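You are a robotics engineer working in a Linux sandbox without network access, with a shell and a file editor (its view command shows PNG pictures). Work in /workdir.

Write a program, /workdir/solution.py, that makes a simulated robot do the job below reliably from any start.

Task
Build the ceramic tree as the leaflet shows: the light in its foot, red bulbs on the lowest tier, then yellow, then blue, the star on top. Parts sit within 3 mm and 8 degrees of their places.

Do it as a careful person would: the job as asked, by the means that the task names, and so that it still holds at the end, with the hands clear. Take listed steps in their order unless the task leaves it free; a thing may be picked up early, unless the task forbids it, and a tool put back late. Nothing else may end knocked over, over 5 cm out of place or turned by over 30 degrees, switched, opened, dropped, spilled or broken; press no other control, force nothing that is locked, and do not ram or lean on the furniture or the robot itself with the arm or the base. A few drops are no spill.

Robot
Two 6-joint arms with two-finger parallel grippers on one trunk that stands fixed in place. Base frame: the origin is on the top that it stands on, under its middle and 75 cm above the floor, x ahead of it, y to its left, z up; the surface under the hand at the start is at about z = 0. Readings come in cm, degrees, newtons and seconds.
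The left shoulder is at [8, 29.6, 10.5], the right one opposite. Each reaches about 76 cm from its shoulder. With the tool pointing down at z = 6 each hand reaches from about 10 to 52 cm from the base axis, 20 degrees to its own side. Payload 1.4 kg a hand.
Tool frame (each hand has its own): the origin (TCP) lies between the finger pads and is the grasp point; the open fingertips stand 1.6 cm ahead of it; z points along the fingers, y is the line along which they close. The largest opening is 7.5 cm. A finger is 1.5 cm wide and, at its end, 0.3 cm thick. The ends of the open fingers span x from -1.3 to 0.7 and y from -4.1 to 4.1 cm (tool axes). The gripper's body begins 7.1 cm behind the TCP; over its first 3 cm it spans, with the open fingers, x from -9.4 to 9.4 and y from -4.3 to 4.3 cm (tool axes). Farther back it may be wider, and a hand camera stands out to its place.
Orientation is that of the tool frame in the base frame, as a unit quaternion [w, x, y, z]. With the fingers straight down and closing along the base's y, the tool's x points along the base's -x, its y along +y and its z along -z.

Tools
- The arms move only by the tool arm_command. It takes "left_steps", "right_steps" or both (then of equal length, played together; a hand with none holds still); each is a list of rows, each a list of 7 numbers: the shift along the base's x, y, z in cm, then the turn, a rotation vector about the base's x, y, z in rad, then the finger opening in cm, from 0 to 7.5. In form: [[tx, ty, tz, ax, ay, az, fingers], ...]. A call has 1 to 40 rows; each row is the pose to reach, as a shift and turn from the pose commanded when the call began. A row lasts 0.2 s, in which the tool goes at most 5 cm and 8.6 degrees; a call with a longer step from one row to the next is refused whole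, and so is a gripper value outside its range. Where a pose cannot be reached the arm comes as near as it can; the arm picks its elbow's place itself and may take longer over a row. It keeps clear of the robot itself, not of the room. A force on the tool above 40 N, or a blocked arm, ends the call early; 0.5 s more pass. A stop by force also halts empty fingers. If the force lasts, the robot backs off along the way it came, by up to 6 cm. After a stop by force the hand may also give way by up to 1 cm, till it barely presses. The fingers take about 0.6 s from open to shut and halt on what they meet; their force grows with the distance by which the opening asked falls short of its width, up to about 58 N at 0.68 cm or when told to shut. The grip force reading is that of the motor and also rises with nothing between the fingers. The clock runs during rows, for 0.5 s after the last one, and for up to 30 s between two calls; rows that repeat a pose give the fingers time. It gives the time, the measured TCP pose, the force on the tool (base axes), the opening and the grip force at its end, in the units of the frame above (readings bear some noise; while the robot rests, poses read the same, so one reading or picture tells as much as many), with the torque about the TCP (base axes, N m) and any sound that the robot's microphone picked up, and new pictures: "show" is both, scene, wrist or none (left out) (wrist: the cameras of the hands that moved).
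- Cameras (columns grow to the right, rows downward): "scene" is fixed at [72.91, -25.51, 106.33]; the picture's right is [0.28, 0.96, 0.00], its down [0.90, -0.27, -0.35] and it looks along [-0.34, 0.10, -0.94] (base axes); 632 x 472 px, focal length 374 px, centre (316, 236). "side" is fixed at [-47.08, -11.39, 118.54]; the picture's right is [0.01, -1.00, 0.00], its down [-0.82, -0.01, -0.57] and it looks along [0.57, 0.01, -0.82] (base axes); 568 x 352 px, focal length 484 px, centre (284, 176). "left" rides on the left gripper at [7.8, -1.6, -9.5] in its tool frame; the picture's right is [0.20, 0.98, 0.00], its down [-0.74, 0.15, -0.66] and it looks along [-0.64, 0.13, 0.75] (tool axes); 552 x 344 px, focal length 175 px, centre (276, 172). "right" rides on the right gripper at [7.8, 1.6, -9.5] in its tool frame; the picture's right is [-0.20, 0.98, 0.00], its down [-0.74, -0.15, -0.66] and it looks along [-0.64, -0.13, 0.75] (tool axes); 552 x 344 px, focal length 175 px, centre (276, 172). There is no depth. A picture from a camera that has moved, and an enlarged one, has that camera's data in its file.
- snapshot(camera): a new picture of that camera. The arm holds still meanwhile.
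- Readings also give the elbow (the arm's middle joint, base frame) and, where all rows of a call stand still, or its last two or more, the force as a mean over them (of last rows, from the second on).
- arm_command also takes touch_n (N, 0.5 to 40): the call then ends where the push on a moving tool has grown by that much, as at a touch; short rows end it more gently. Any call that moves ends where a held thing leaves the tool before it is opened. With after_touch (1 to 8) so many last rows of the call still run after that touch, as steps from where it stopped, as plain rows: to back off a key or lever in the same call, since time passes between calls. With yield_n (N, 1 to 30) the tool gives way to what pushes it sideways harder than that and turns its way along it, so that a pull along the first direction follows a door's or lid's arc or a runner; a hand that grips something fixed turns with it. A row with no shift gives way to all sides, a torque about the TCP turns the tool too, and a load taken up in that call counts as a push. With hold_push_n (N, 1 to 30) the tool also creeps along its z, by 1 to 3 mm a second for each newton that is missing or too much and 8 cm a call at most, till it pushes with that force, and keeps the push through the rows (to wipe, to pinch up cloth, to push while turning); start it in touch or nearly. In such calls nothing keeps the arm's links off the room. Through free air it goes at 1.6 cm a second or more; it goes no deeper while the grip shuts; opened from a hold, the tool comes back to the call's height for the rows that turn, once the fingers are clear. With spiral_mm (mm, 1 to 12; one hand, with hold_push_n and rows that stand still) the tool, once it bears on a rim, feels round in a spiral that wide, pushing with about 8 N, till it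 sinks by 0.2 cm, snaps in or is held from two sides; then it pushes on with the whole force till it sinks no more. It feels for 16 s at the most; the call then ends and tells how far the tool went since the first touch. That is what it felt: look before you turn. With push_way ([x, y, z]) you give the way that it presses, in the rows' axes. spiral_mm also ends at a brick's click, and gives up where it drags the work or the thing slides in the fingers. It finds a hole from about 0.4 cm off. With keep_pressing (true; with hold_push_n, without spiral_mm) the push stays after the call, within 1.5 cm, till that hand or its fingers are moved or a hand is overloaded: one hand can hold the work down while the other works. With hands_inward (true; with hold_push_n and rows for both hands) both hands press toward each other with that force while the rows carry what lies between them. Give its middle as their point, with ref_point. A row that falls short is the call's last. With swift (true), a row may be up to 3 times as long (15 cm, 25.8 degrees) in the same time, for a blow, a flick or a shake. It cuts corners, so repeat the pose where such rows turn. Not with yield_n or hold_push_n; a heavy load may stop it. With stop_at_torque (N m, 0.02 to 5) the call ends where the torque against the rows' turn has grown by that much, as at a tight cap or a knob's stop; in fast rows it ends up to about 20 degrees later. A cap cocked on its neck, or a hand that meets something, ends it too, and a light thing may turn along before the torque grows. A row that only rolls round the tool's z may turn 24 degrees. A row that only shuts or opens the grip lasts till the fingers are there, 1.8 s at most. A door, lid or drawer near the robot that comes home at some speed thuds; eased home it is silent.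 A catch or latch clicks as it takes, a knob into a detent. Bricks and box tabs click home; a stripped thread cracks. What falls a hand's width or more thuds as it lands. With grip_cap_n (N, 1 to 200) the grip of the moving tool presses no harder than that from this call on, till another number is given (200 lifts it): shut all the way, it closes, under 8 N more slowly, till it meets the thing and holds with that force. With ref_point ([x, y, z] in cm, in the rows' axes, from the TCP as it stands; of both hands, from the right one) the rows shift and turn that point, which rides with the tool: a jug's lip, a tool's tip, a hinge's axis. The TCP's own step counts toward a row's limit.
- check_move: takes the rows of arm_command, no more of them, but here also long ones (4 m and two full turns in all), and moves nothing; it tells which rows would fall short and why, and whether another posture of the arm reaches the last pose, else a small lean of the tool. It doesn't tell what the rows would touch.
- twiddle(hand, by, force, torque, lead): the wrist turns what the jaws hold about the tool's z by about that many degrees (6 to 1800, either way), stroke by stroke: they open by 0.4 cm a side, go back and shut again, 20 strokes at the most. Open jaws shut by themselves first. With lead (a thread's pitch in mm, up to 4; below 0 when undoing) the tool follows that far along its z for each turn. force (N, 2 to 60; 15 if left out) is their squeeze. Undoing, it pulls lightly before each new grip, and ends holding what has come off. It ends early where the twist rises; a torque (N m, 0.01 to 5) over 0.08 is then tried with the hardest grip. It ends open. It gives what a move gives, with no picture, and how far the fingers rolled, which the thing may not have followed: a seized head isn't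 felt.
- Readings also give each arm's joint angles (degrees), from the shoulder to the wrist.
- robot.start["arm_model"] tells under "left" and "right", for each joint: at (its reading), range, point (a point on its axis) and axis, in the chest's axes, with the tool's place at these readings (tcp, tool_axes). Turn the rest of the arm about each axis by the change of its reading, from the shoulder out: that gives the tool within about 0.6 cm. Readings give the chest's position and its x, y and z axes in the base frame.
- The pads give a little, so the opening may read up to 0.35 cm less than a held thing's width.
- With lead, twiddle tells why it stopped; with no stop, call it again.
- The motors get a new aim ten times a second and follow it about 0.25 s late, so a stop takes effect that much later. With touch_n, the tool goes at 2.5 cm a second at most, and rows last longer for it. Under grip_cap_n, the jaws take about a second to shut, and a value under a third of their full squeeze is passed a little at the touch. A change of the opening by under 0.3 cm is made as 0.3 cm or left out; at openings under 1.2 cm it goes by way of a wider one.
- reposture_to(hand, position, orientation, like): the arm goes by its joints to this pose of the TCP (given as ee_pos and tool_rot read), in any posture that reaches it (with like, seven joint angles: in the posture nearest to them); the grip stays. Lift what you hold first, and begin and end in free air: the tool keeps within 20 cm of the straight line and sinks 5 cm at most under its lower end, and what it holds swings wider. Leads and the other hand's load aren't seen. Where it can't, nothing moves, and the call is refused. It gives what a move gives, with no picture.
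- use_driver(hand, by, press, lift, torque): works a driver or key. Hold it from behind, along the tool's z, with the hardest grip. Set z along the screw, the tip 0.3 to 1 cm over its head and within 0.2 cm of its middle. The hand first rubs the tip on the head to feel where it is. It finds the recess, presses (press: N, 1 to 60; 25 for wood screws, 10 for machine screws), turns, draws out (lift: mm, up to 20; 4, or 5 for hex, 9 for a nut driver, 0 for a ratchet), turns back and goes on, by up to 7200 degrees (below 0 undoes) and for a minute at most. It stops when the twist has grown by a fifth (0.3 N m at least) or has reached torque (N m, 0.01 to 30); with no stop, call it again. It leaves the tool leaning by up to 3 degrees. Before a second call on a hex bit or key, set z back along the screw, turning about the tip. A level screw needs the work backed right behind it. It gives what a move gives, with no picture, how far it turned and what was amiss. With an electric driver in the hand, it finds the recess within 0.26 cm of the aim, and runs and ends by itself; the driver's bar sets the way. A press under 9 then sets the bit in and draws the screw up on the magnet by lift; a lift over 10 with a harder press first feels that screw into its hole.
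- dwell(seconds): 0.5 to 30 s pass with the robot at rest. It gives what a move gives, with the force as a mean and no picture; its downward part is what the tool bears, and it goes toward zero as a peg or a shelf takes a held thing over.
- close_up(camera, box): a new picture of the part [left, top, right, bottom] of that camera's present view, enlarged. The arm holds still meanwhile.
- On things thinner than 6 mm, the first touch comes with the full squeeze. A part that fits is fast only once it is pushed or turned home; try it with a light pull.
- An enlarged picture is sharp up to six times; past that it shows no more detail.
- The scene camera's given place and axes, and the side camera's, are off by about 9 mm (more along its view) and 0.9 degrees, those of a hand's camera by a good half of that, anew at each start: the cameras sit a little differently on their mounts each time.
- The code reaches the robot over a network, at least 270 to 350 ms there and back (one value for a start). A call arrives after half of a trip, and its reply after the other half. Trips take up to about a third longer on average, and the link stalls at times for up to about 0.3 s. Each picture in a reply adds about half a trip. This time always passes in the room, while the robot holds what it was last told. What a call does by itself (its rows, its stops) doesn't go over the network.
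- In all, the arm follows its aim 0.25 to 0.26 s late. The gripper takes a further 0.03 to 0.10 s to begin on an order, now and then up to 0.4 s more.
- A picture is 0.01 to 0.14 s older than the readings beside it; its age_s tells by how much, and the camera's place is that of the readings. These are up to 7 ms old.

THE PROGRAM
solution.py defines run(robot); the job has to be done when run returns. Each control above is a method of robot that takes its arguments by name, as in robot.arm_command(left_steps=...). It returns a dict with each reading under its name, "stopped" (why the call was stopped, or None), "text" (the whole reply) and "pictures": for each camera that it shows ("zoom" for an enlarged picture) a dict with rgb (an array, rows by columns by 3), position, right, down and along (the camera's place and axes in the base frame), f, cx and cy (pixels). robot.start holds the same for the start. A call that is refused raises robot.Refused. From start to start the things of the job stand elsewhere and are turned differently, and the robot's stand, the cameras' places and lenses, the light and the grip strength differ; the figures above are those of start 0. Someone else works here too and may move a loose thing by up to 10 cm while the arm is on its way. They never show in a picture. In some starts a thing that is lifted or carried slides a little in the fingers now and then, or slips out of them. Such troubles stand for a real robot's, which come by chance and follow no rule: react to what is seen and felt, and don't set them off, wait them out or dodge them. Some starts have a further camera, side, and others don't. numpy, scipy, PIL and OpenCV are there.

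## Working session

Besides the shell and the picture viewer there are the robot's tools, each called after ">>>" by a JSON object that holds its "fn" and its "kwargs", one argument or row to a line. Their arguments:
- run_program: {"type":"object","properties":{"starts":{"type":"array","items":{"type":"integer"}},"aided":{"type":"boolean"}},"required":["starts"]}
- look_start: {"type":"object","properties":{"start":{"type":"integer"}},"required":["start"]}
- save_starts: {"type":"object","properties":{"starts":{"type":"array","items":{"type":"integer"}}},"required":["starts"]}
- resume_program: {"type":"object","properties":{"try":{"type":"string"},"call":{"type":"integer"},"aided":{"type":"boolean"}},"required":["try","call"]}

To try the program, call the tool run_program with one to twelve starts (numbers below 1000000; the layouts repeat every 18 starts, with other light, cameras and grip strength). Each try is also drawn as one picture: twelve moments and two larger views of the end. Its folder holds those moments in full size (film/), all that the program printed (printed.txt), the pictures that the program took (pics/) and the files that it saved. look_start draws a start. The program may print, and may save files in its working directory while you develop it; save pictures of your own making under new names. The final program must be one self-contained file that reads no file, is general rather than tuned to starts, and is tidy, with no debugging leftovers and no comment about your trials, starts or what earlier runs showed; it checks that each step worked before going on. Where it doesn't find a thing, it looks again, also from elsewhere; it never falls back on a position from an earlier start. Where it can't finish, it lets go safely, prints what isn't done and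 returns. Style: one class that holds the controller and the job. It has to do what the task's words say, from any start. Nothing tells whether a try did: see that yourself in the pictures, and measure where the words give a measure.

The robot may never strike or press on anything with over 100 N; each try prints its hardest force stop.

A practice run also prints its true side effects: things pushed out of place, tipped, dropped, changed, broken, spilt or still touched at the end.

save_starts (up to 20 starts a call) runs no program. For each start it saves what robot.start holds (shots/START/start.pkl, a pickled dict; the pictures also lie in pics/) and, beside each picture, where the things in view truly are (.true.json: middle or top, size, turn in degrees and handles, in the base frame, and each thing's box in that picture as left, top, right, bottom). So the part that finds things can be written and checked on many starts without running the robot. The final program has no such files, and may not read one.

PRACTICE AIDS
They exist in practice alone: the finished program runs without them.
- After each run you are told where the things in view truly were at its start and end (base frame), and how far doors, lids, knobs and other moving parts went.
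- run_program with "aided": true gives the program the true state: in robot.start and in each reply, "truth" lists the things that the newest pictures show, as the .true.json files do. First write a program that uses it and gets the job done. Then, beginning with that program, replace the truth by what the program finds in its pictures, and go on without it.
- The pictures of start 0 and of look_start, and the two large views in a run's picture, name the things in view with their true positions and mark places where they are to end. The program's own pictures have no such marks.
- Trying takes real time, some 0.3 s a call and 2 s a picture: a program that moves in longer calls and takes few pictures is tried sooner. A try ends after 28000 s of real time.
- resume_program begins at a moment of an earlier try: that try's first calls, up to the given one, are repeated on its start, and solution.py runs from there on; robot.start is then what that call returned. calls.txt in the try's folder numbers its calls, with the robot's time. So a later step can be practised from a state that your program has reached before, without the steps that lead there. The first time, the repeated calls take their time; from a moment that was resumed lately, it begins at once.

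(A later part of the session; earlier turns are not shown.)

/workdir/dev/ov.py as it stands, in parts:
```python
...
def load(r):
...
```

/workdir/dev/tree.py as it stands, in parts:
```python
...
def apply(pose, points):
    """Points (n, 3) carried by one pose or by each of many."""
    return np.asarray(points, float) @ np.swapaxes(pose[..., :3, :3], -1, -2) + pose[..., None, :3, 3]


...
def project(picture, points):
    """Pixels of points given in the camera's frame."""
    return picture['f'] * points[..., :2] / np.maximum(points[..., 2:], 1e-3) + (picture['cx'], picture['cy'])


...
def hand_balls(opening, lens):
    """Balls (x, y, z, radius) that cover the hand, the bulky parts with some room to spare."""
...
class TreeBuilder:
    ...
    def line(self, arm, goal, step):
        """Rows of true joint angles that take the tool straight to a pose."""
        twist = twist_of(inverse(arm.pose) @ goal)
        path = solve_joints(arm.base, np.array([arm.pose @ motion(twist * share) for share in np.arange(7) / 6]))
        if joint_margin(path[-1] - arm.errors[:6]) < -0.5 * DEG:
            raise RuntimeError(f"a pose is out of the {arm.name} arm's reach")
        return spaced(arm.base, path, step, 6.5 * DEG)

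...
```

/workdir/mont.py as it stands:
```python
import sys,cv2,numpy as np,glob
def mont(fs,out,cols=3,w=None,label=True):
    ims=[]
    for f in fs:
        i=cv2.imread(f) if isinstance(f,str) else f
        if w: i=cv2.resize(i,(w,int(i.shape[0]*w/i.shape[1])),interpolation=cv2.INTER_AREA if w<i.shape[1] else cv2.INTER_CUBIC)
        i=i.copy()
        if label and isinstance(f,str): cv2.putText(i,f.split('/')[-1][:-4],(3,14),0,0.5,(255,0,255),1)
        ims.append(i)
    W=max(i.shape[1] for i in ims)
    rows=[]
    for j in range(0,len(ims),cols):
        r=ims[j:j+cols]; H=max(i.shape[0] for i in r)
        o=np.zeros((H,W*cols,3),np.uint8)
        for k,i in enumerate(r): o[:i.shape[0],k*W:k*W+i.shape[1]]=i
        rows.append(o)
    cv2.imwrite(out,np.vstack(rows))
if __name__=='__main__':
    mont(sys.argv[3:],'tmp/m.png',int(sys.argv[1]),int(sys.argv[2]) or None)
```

>>> {"fn": "resume_program", "kwargs": {
  "try": "078_start294",
  "call": 129
}}

```text
start 294: the program ran to its end; ended at 234 s after 16 calls; force stops 0; side effects: none; picture: runs/080_start294/film.png
truly, at the start (base frame, cm): tree foot middle [53.1, -1.0, 2.8], turned -3.0 degrees; battery light middle [59.9, -12.9, 1.3], turned 119.0 degrees; large tree tier middle [80.0, -9.6, 3.0], turned 14.0 degrees; red peg bulb middle [9.3, -7.4, 1.9], turned 73.0 degrees; red peg bulb middle [31.3, 12.0, 1.9], turned -124.0 degrees; red peg bulb middle [9.8, 15.5, 1.9], turned 26.0 degrees; red peg bulb middle [25.8, 24.5, 1.9], turned -60.0 degrees; medium tree tier middle [69.1, 13.0, 2.8], turned -8.0 degrees; yellow peg bulb middle [31.9, 18.4, 1.9], turned -119.0 degrees; yellow peg bulb middle [65.6, -0.6, 1.9], turned -155.0 degrees; yellow peg bulb middle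 [29.1, -5.8, 1.9], turned 104.0 degrees; yellow peg bulb middle [16.1, 13.2, 1.9], turned -24.0 degrees; small tree tier middle [28.8, -12.8, 2.6], turned 92.0 degrees; blue peg bulb middle [49.6, -15.5, 1.9], turned -127.0 degrees; blue peg bulb middle [58.2, 8.9, 1.9], turned 84.0 degrees; blue peg bulb middle [26.3, 16.9, 1.9], turned -166.0 degrees
truly, at the end (base frame, cm): tree foot middle [41.0, -19.8, 2.8], turned 91.0 degrees; battery light middle [40.9, -19.7, 5.7], turned 119.0 degrees; large tree tier middle [79.9, -7.0, 3.0], turned -8.0 degrees; red peg bulb middle [9.3, -7.4, 1.9], turned 73.0 degrees; red peg bulb middle [31.3, 12.0, 1.9], turned -124.0 degrees; red peg bulb middle [9.8, 15.5, 1.9], turned 26.0 degrees; red peg bulb middle [25.8, 24.5, 1.9], turned -60.0 degrees; medium tree tier middle [69.1, 13.0, 2.8], turned -8.0 degrees; yellow peg bulb middle [31.9, 18.4, 1.9], turned -119.0 degrees; yellow peg bulb middle [65.6, -0.6, 1.9], turned -155.0 degrees; yellow peg bulb middle [29.1, -5.8, 1.9], turned 104.0 degrees; yellow peg bulb middle [16.1, 13.2, 1.9], turned -24.0 degrees; small tree tier middle [28.8, -12.8, 2.6], turned 92.0 degrees; blue peg bulb middle [37.0, 3.0, 2.6], turned -96.0 degrees; blue peg bulb middle [58.2, 8.9, 1.9], turned 84.0 degrees; blue peg bulb middle [26.3, 16.9, 1.9], turned -166.0 degrees
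```

```bash
cd /workdir; cat > tmp/t6.py <<'E'
import sys; sys.path[:0]=['/workdir/dev','/workdir']
from tree import *
import pickle
from mont import mont
out=pickle.load(open('/workdir/runs/080_start294/housing.pkl','rb')); ims=[]
lens=np.array([7.8,1.6,-9.5])
for p,P in out:
    im=np.ascontiguousarray((255*(p['rgb'][...,::-1]/255.)**0.6).astype(np.uint8))
    b=hand_balls(0.0,lens); c=apply(P,b[:,:3]); px=project(p,c)
    for u,r,z in list(zip(px,b[:,3],c[:,2]))[-4:]: cv2.circle(im,tuple(int(v) for v in u),int(r*p['f']/z),(255,255,0),1,cv2.LINE_AA)
    o=project(p,apply(P,lens+np.vstack([np.zeros(3),2*np.eye(3)])))
    for k,col in enumerate(((0,0,255),(0,255,0),(255,0,0))): cv2.line(im,tuple(int(v) for v in o[0]),tuple(int(v) for v in o[k+1]),col,1,cv2.LINE_AA)
    ims.append(im)
mont(ims,'/workdir/tmp/m.png',4,420)
E
python3 tmp/t6.py
```

```text
(no output)
```

View /workdir/tmp/m.png

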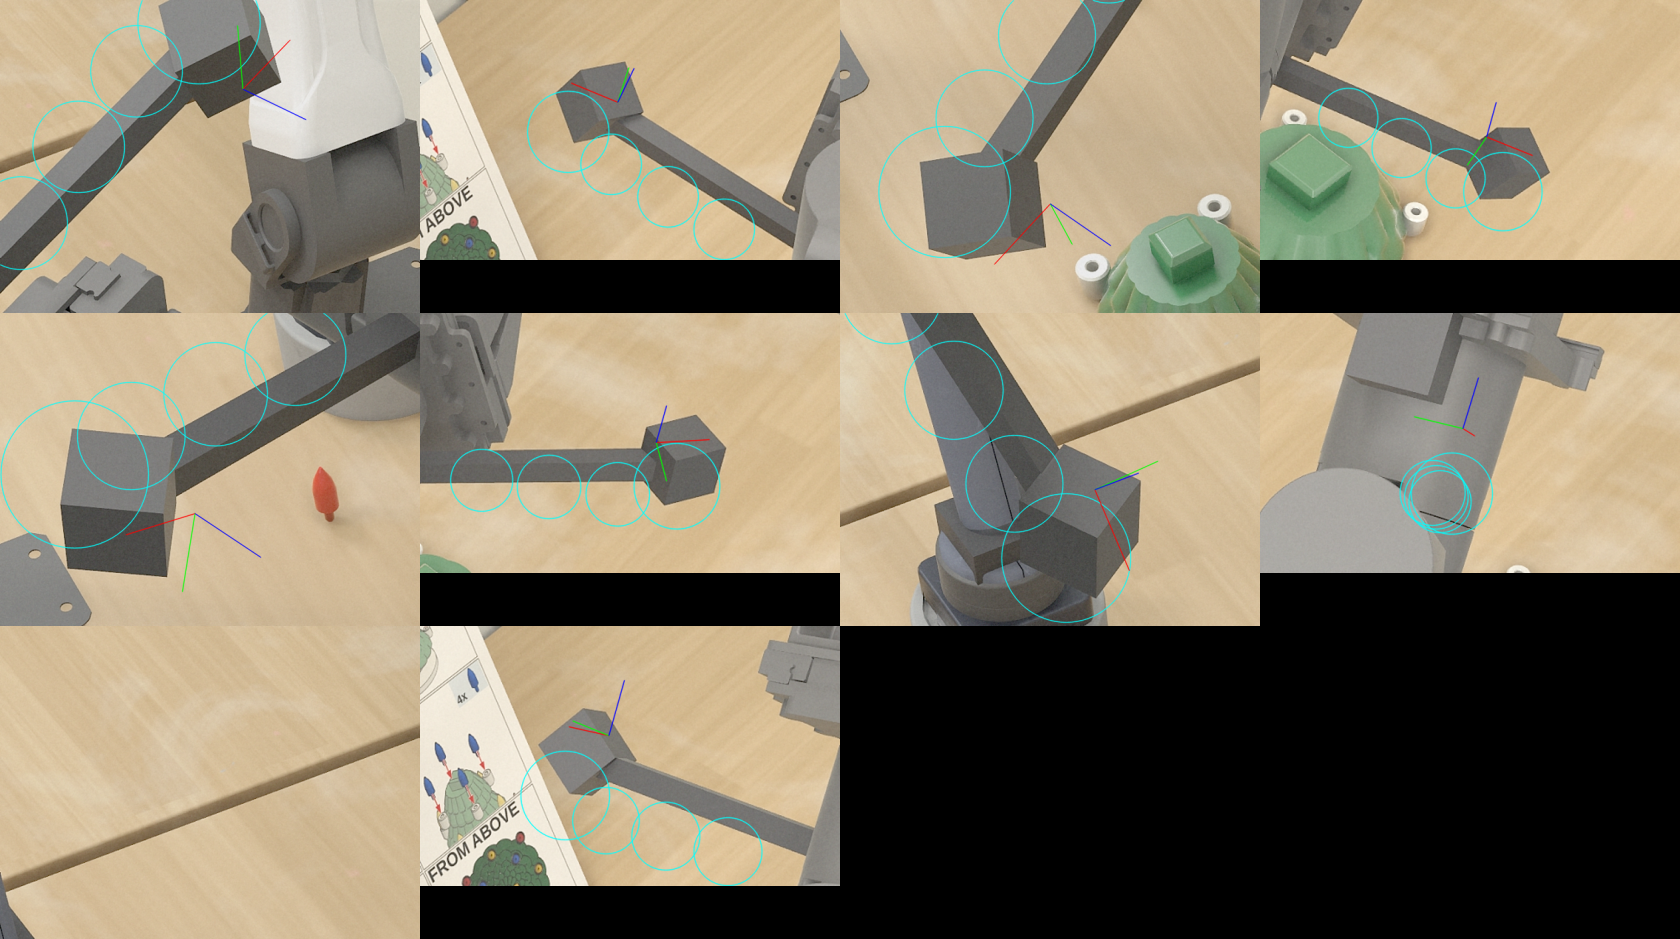

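```bash
cd /workdir; wc -l dev/p*.py; cat dev/p7_plan.py
```

```text
   381 dev/p1_geom.py
   283 dev/p2_things.py
   219 dev/p3_filter.py
   338 dev/p4_vision.py
   191 dev/p5_motion.py
   115 dev/p6_job.py
   168 dev/p7_plan.py
   222 dev/p8_hands.py
   200 dev/p9_job.py
  2117 total

    # ------------------------------------------------------------ planning

    @staticmethod
    def turns_for(pose, period):
        """The turns about its own axis at which a part at a pose can be gripped."""
        return np.arange(0, 2 * np.pi - DEG, np.pi if abs(pose[2, 2]) < 0.9 else period or TURNS[1])

    def handles(self, thing):
        """Sets of poses, in a part's own frame, as which it can be gripped; each with its opening and extra cost.

        A lying bulb may be taken askew: it swings into line as the fingers close.
        """
        part, pose = thing.model, self.world(thing)
        pivot, lying = shift(z=part.grip + 0.5), thing.kind.endswith('bulb') and pose[2, 2] < 0.5
        return [(turn(2, self.turns_for(pose, part.period)) @ pivot @ turn(0, skew) @ inverse(pivot),
                 min(part.width + GAPE + 2.5 * abs(skew), 7.5), 5 * LEG * abs(skew))
                for skew in (SKEWS if lying else SKEWS[:1])]

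    def grips(self, part, poses, opening, focus, rise):
        """The cost of having the hand on a part at some poses, by arm, tilt and pose."""
        tools = grasp(part, poses, TILTS.reshape(-1, *(poses.ndim - 2) * [1]))
        return np.array([self.strain(arm, tools, opening, focus, rise, weight=part.weight) for arm in self.arms])

    def stations(self, part, host, poses, seat=None):
        """Poses at one place where a part may be put; at each it may be turned in all the ways that look alike."""
        final = seat is not None
        turns = TURNS[::6] if final and part.period else self.turns_for(poses[0], part.period)
        seats = poses[:, None] @ turn(2, turns)
        places = self.world(host) @ seats
        focus = places[0, 0, :3, 3] + Z * (part.depth + 0.3) if host and part.radius < 2.5 else None
        opening = part.width + (part.parting if final else GAPE)
        costs = np.max([self.grips(part, places @ turn(2, key * part.period), opening, focus, part.depth + 3).min(-1)
                        for key in range(part.keys if final else 1)], 0)
        if host:
            costs += self.unsightliness(part, host, poses[0])[..., None]
        return [SimpleNamespace(host=host, seats=seats[k], seat=seat, focus=focus, costs=costs[..., k],
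                                onward=0.0 if final else np.inf) for k in range(len(poses))]

    def unsightliness(self, part, host, seat):
        """By arm and tilt, how ill a part can be steered into a seat by sight.

        A peg is ill judged when seen end on, any part when seen level; a way that was tried before counts as bad too.
        """
        tilts = TILTS / DEG
        costs = np.tile(np.maximum(abs(tilts) - 46, 0), (2, 1))
        if part.pegged:
            costs[:] = 3 * np.exp(-((tilts + 39) / 18) ** 2) + 0.5 * np.maximum(tilts - 43, 0)
        for arm, tilt, place in host.tries:
            if length(place - seat[:3, 3]) < 0.2:
                costs[self.arms.index(arm)] += LEG * np.exp(-((tilts - tilt / DEG) / 25) ** 2)
        return costs

    def seatings(self, arm, station):
        """The cost of each way in which the part can be turned at a station, held as it is."""
        part = arm.held.model
        poses = shift(z=0.4) @ self.world(station.host) @ station.seats @ inverse(arm.held.pose)
        return self.strain(arm, poses, part.width + part.parting, station.focus, part.depth + 1.5, weight=part.weight)

    def room_at(self, spots, radius, moving):
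        """The room that a moving thing of some radius would have around it at some spots."""
        obstacles = [(self.world(thing), thing.solids) for thing in self.things if thing is not moving]
        obstacles += [(np.eye(4), STAND)] + [(arm.frames[0], LIMBS[0]) for arm in self.arms]
        return np.min([gaps(spots[:, None], np.zeros(1), *pair, radius + 6) for pair in obstacles], 0) - radius

    def free_spots(self, radius, moving):
        """Bare places of the table among those where things have stood, with the room around each."""
        spots = GROUND[self.on_table(GROUND, radius + 2)]
        edges = ConvexHull(self.places).equations
        spots = spots[(spots[:, :2] @ edges[:, :2].T + edges[:, 2]).max(1) < 2]
        room = self.room_at(spots, radius, moving)
        return spots[room > 1.5, :2], room[room > 1.5]

    def reaches(self, spots):
        """For each arm how far some spots on the table lie from its base."""
        return np.array([length(spots - arm.base[:2, 3]) for arm in self.arms])

    def unhandiness(self, spots):
        """For each arm how ill some spots suit it to work at: too near, too far or too close to the stand."""
        return ((self.reaches(spots) - 35) / 5.5) ** 2 + (np.maximum(28 - length(spots), 0) / 4) ** 2

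    def stops(self, thing):
        """Places where a part may wait to be taken in another way or by the other hand."""
        part, board, stops = thing.model, self.one('board'), []
        if board and part.pegged:
            others = np.array([self.world(other)[:3, 3] for other in self.things if other not in (thing, board)])
            for hole in shift(*board.model.holes[::2].T, BOARD_TOP - part.depth):
                if length(others - (board.pose @ hole)[:3, 3]).min() > 3:
                    stops += self.stations(part, board, hole[None])
        if len(part.lays):
            spots, room = self.free_spots(max(part.radius, 3.0), thing)
            costs = np.array([(1, 0), (0, 1), (1, 1)]) @ self.unhandiness(spots) - room * (1 + part.radius / 5)
            for k in np.unique(np.argsort(costs)[:, :2]):
                stops += self.stations(part, None, shift(*spots[k]) @ part.lays)
        return stops

    def first_grips(self, thing):
        """The cost of taking a part where it is, by arm and tilt; past failures shuffle the choice."""
        costs = np.min([self.grips(thing.model, self.world(thing) @ frames, opening, self.top_of(thing), 3).min(-1)
                        + extra for frames, opening, extra in self.handles(thing)], 0)
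        return costs + thing.failures * (1 + 2 * self.dice.random(costs.shape))

    def legs(self, thing, stations):
        """For each station the cheapest way of bringing a part there."""
        if thing.parent in self.arms:
            ways = [(self.seatings(thing.parent, station).min(), thing.parent, None) for station in stations]
        else:
            totals = self.first_grips(thing) + [station.costs for station in stations]
            best = [np.unravel_index(total.argmin(), total.shape) for total in totals]
            ways = [(total.min(), self.arms[arm], TILTS[tilt]) for total, (arm, tilt) in zip(totals, best)]
        return [SimpleNamespace(thing=thing, station=station, cost=cost + station.onward, arm=arm, tilt=tilt)
                for station, (cost, arm, tilt) in zip(stations, ways)]

    def plan(self, things, goals):
        """The first leg of the cheapest way from one of some parts to one of some stations, or None.

        A part that has failed to go in as it is held is put down first.
        """
        direct = cheapest(leg for thing in things for leg in self.legs(thing, goals))
        stuck = things[0].parent in self.arms and things[0].failures > 1
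        if direct and direct.cost < 2 * LEG and not stuck:
            return direct
        stops = self.stops(things[0])
        for _ in range(3):
            ahead = np.min([station.costs + station.onward for station in goals + stops], 0)
            for stop in stops:
                stop.onward = LEG + (stop.costs + ahead).min()
        relayed = cheapest(leg for thing in things for leg in self.legs(thing, stops)) if stops else None
        return relayed if relayed and stuck else cheapest((direct, relayed))

    def tugging(self, tier):
        """How a hand can work on the nearest socket of a tier that stands too far for a grip, or None.

        It pinches the socket and pulls; one that lies too far aside is first swept round with shut fingers.
        The hand is rolled as far as it takes to keep its camera off the table.
        """
        reaches = self.reaches(tier.pose[:2, 3])
        if tier.parent or not tier.kind.endswith('tier') or reaches.min() < HANDY_REACH + 2:
            return None
        arm, legs = self.arms[reaches.argmin()], []
        heading = np.arctan2(*(tier.pose - arm.base)[1::-1, 3])
        away, left = turn(2, heading)[:3, :2].T
        socket = min(tier.model.sockets @ tier.pose[:3, :3].T, key=lambda socket: socket @ away)
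        opening, point, stroke = 2.4, socket, -max(reaches.min() - HANDY_REACH, 5) * away
        if abs(aside := socket @ left) > 0.45 * length(socket):
            opening, point = 0.0, socket + 1.6 * np.sign(aside) * left + 0.45 * away
            stroke = -1.6 * aside * left - 0.5 * abs(aside) * away
        swings, tilts, rolls = np.mgrid[-30:31:7.5, 31:70:1.5, -45:46:3.75].reshape(3, -1) * DEG
        holds = attitude(heading + swings, tilts) @ turn(2, rolls) @ shift(-FINGER[0, 1], 0, -FINGER[0, 0])
        holds = shift(z=0.3 + opening / 2 * abs(holds[:, 2, 1])) @ holds
        poses = shift(*tier.pose[:3, 3] + point) @ holds
        cost = self.strain(arm, poses, opening, room=-0.4) + (2 + 20 * opening) * rolls ** 2
        balls = hand_balls(opening, arm.camera.given[:3, 3])
        centres, radii = apply(poses, balls[:, :3]), balls[:, 3]
        cost[((centres[..., 2] - radii)[:, radii > 1] < 0.35).any(1)] = np.inf
        cost -= 20 * gaps(centres + 0.3 * away, radii, tier.pose, tier.solids[:1], 0)
        for share in np.arange(11) / 10:
            if self.room_at(tier.pose[None, :3, 3] + Z + share * stroke, tier.model.radius, tier) < -0.5:
                break
            moved, left_over = shift(*share * stroke) @ poses, np.isfinite(cost)
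            tier.solids = []
            room = self.clearances(arm, solve_joints(arm.base, moved[left_over]), opening)[3:].min(0)
            cost[left_over] = np.maximum(np.where(room > 1.5, cost[left_over], np.inf),
                                         self.strain(arm, moved[left_over], opening, room=-0.4))
            tier.solids = tier.model.solids
            legs.append(SimpleNamespace(thing=tier, arm=arm, away=away, opening=opening, stroke=share * stroke,
                                        hold=inverse(tier.pose) @ poses[cost.argmin()], cost=cost.min() - 15 * share))
        return cheapest(legs[4:])
```

```bash
cd /workdir; cat dev/p8_hands.py
```

```text
    # ------------------------------------------------------------ picking and placing

    def steer(self, arm, move, goal, look, tolerance):
        """Moves to the pose that goal() gives, if that is near and free, and corrects by sight till it is there."""
        for attempt in range(7):
            room = self.clearances(arm, solve_joints(arm.base, goal()[None]), arm.width).min()
            if room < -0.7 or length(twist_of(inverse(arm.pose) @ goal())[:3]) > 40 * DEG:
                break
            move(arm, goal())
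            if not look():
                raise RuntimeError(f'the {arm.name} hand has lost sight of its work')
            miss = goal()[:3, 3] - arm.pose[:3, 3]
            if length(miss[:2]) < tolerance + 0.02 * attempt and abs(miss[2]) < 0.12 + tolerance + 0.04 * attempt:
                return
        self.relax(arm)
        raise RuntimeError(f'the {arm.name} arm does not come to its aim')

    def handle(self, arm, thing, tilt):
        """The handiest pose in a part's frame at which a hand can grip it with some tilt, and the opening for it."""
        options = []
        for frames, opening, extra in self.handles(thing):
            poses = grasp(thing.model, self.world(thing) @ frames, tilt)
            cost = self.strain(arm, poses, opening, self.top_of(thing), 3) + extra
            cost += 0.3 * Rotation.from_matrix((inverse(arm.pose) @ poses)[:, :3, :3]).magnitude()
            options.append(SimpleNamespace(cost=cost.min(), frame=frames[cost.argmin()], opening=opening))
        if not (best := cheapest(options)):
            raise RuntimeError(f'the {thing.kind} cannot be gripped that way')
        return best.frame, best.opening

    def pick(self, arm, thing, tilt):
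        """Takes a part, lifts it and sees how it sits in the fingers."""
        part = thing.model

        def look():
            return self.look(arm, [thing], self.outline_points(thing), 1.2)

        def over(height):
            return self.highest(arm, grasp(part, self.world(thing) @ frame, tilt), height)

        for attempt in range(3):
            frame, opening = self.handle(arm, thing, tilt)
            if attempt and length(twist_of(inverse(arm.pose) @ over(6)) * (8, 8, 8, 1, 1, 1)) < 2.5:
                break
            self.travel(arm, over(6), opening)
            if not self.look(arm, [thing]) and not look():
                self.lose(thing)
                self.look(arm, [])
                raise RuntimeError(f'the {thing.kind} is not where it was')
        clear = self.top_of(thing)[2] - over(6)[2, 3] + 7.4
        self.steer(arm, self.slide, lambda: over(clear), look, 0.3)
        self.steer(arm, self.alight, lambda: over(0.0), look, 0.13)
        self.grip(arm, part.force)
        if not -0.5 < arm.width - part.width < 0.2 + 0.1 * part.width:
            self.release(arm, opening)
            raise RuntimeError(f'the fingers have missed the {thing.kind}')
        self.nudge(thing, twist_of(frame))
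        self.take_over(arm, thing)
        thing.tilt = tilt
        self.lift(arm, 6)
        look()

    def tug(self, leg):
        """Swivels or pulls a far tier by a socket of its rim; the fingertips slide up to it along the table."""
        arm, tier = leg.arm, leg.thing

        def run_up(_, goal):
            self.slide(arm, shift(*2 * Z - 1.5 * leg.away) @ goal, free=False)
            self.slide(arm, goal)

        for _ in range(2):
            self.travel(arm, shift(*3 * Z - 4 * leg.away) @ tier.pose @ leg.hold, leg.opening)
            if not self.look(arm, [tier]):
                self.lose(tier)
                raise RuntimeError(f'the {tier.kind} is not where it was')
            if (fresh := self.tugging(tier)) and fresh.arm is arm and fresh.opening == leg.opening:
                leg = fresh
        self.steer(arm, run_up, lambda: shift(*0.5 * Z - 2.2 * leg.away) @ tier.pose @ leg.hold,
                   lambda: self.look(arm, [tier], self.outline_points(tier), 1.2) or True, 0.2)
        excess = 0.25 * leg.opening
        advances = shift(*np.outer(leg.away, np.linspace(-2.2, excess, 8))) @ shift(z=-0.6 - excess)
        self.follow(arm, solve_joints(arm.base, advances @ tier.pose @ leg.hold), free=False)
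        self.attempt(self.grip, arm, 20)
        if arm.width > leg.opening - 1.4:
            self.attempt(self.slide, arm, shift(*0.2 * leg.opening * Z + leg.stroke) @ arm.pose, 0.8, False)
        self.release(arm, leg.opening)
        self.lift(arm, 6)
        self.lose(tier)
        self.look(arm, [])

    def put(self, arm, station):
        """Brings the held part to a station, lets it go and sees that it sits; one let go aslant is sought anew."""
        thing, part, host = arm.held, arm.held.model, station.host
        keyed, error = part.keys > 1 and station.seat is not None, np.zeros(3)
        if host:
            host.tries.append((arm, thing.tilt, station.seats[0, :3, 3]))
        for attempt in range(8 if keyed else 6 if part.pegged else 5):
            if keyed or not attempt:
                seat = self.approach(arm, station, not attempt)
            height, push = self.lower(arm, host, seat, error)
            allowed = 0.45 - 0.05 * max(push, 0) if part.pegged else 0.2 + 0.1 * part.depth
            if height < (allowed + 0.03 * attempt if host else 1.0):
                break
            self.lift(arm, 1.2)
            self.loosen(thing, slack(part, 2, 0.04))
            error = np.r_[self.dice.normal(size=2) * (0.02 if part.pegged else 0.05) * (attempt // part.keys), 0]
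            if keyed:
                self.nudge(thing, part.period * np.eye(6)[2])
            elif part.pegged and height > part.depth - 0.4:
                error[:2] += self.misjudged(arm, height - part.depth + 0.05, attempt)
        else:
            raise RuntimeError(f'the {thing.kind} does not go into its place')
        self.hand_over(thing, host, seat)
        self.release(arm, part.width + part.parting)
        self.lift(arm, part.height - part.grip + 2)
        if 0.5 < seat[2, 2] < 0.9:
            return self.lose(thing)
        self.confirm(arm, thing, seat)
        thing.seat = station.seat

    def misjudged(self, arm, excess, attempt):
        """A guess at the eye's error, after a peg has met the rim by some excess higher than it was seen.

        The error lies along the line of sight; the guesses go to and fro, the wider the more level that is.
        """
        ray = self.world(arm.held)[:3, 3] - self.world(arm.camera)[:3, 3]
        way, slope = np.split(ray / length(ray[:2]), [2])
        felt = np.clip(-excess * slope / (slope ** 2 + 0.12), -0.35, 0.35)
        return way * (felt + (-1) ** attempt * (0.2 * np.exp(-(slope / 0.35) ** 2) + 0.13 * ((attempt + 1) // 2)))

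    def approach(self, arm, station, first):
        """Brings the held part over a station, turned the handiest way; gives its seat there."""
        thing, part, host = arm.held, arm.held.model, station.host
        depth = part.depth if host else 0.0
        cost = self.seatings(arm, station)
        if not np.isfinite(cost.min()):
            raise RuntimeError(f'the {thing.kind} cannot be put down as it is held')
        seat = station.seats[cost.argmin()]
        if host and first and part.radius > 2.5:
            self.look_past(arm, host, shift(z=depth + 4) @ self.world(host) @ seat @ inverse(thing.pose))
        self.travel(arm, self.highest(arm, self.world(host) @ seat @ inverse(thing.pose), depth + 4))
        if host:
            self.behold(arm, self.work(thing, host), self.work_points(thing, host, seat))
        return seat

    def look_past(self, arm, host, pose):
        """Sees the host from a place beside a pose over it, where the wide part in the hand doesn't hide it."""
        camera, part = arm.camera, arm.held.model
        offsets = np.concatenate([turn(2, TURNS[::2])[:, :3, 0] * (part.radius + room) for room in (2, 5, 9)])
        dips = np.array([0, 20])[:, None] * DEG
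        poses = shift(*offsets.T) @ pose @ turn(1, dips)
        marks = apply(inverse(poses @ camera.pose), self.outline_points(host)[::5])
        hand = [(self.relation(camera, body)[0], body.solids) for body in (arm, arm.held)]
        free = cast(np.zeros(3), marks.reshape(-1, 3), hand)[0].reshape(marks.shape[:-1]) > length(marks)
        shown = free & in_frame(camera.picture, project(camera.picture, marks), 15)
        cost = self.strain(arm, poses, part.width, room=1.0, load=arm.held) + 0.3 * length(offsets) + 8 * dips
        cost -= 20 * shown.mean(-1)
        cost[shown.mean(-1) < 0.35] = np.inf
        if np.isfinite(cost.min()):
            self.travel(arm, poses.reshape(-1, 4, 4)[cost.argmin()])
            self.behold(arm, [host, arm.held], np.vstack([self.outline_points(host), self.outline_points(arm.held)]))

    def behold(self, arm, targets, points):
        """Makes sure of the held part and of its host, which is sought anew if it has gone."""
        if self.look(arm, targets, points, 3) or self.look(arm, targets):
            return
        if len(targets) > 1 and self.look(arm, targets[1:]):
            self.refind(targets[0])
        raise RuntimeError(f'the {arm.name} hand does not see its work')

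    @staticmethod
    def work(thing, host):
        """What has to show while a part is steered; a wide one hides its host."""
        return [host, thing] if host and thing.model.radius < 2.5 else [thing]

    def work_points(self, thing, host, seat):
        """What a picture has to hold while a part is steered to a seat."""
        around = apply(self.world(host) @ seat, [(x, y, thing.model.depth) for x in (-3, 3) for y in (-3, 3)])
        return np.vstack([self.outline_points(thing), around])

    def lower(self, arm, host, seat, error):
        """Steers the held part over a seat, allowing for an error of the eye, and lowers it.

        Gives the height above the seat at which it has come to a stand, and the force that it has met with.
        """
        thing = arm.held
        depth = thing.model.depth if host else 0.0

        def look():
            return self.look(arm, self.work(thing, host), self.work_points(thing, host, seat), 1.2) or host is None

        def height():
            return self.world(thing)[2, 3] - (self.world(host) @ seat)[2, 3]

        def hover():
            return shift(*Z * (depth + 0.45) - error) @ self.world(host) @ seat @ inverse(thing.pose)

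        self.steer(arm, self.alight if host else self.slide, hover, look, 0.07 if host else 0.5)
        self.probe(thing, host, seat, 'aligned')
        unloaded = arm.push
        self.slide(arm, shift(z=-height() - (0.2 if host else 0.5)) @ arm.pose, 0.3, free=False)
        if 0.3 < height() < depth - 0.55 and not thing.model.pegged:
            self.slide(arm, shift(z=-height() - 0.5) @ arm.pose, 0.3, free=False)
        self.probe(thing, host, seat, 'down')
        return height(), arm.push - unloaded

    def confirm(self, arm, thing, seat):
        """Sees that a part just let go of sits where it should, from a better place if that is in doubt."""
        def offset():
            return twist_of(inverse(thing.pose) @ seat)

        def sits():
            return length(offset()[:2]) < 7 * DEG and length(offset()[3:]) < (0.4 if thing.parent else 1.0)

        seen = self.look(arm, [thing], self.outline_points(thing), 2)
        if not (seen and sits()) and not self.inspect(thing) and not seen:
            self.lose(thing)
            raise RuntimeError(f'the {thing.kind} has not stayed in its place')
        self.probe(thing, thing.parent, seat, 'released')
        if not sits():
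            raise RuntimeError(f'the {thing.kind} does not sit right')
        play = spread_of(2 if thing.model.pegged else 0.4, 3, 0.04 if thing.parent else 1.0, 0.03)
        self.measure(thing.parent, thing, offset(), play)
```

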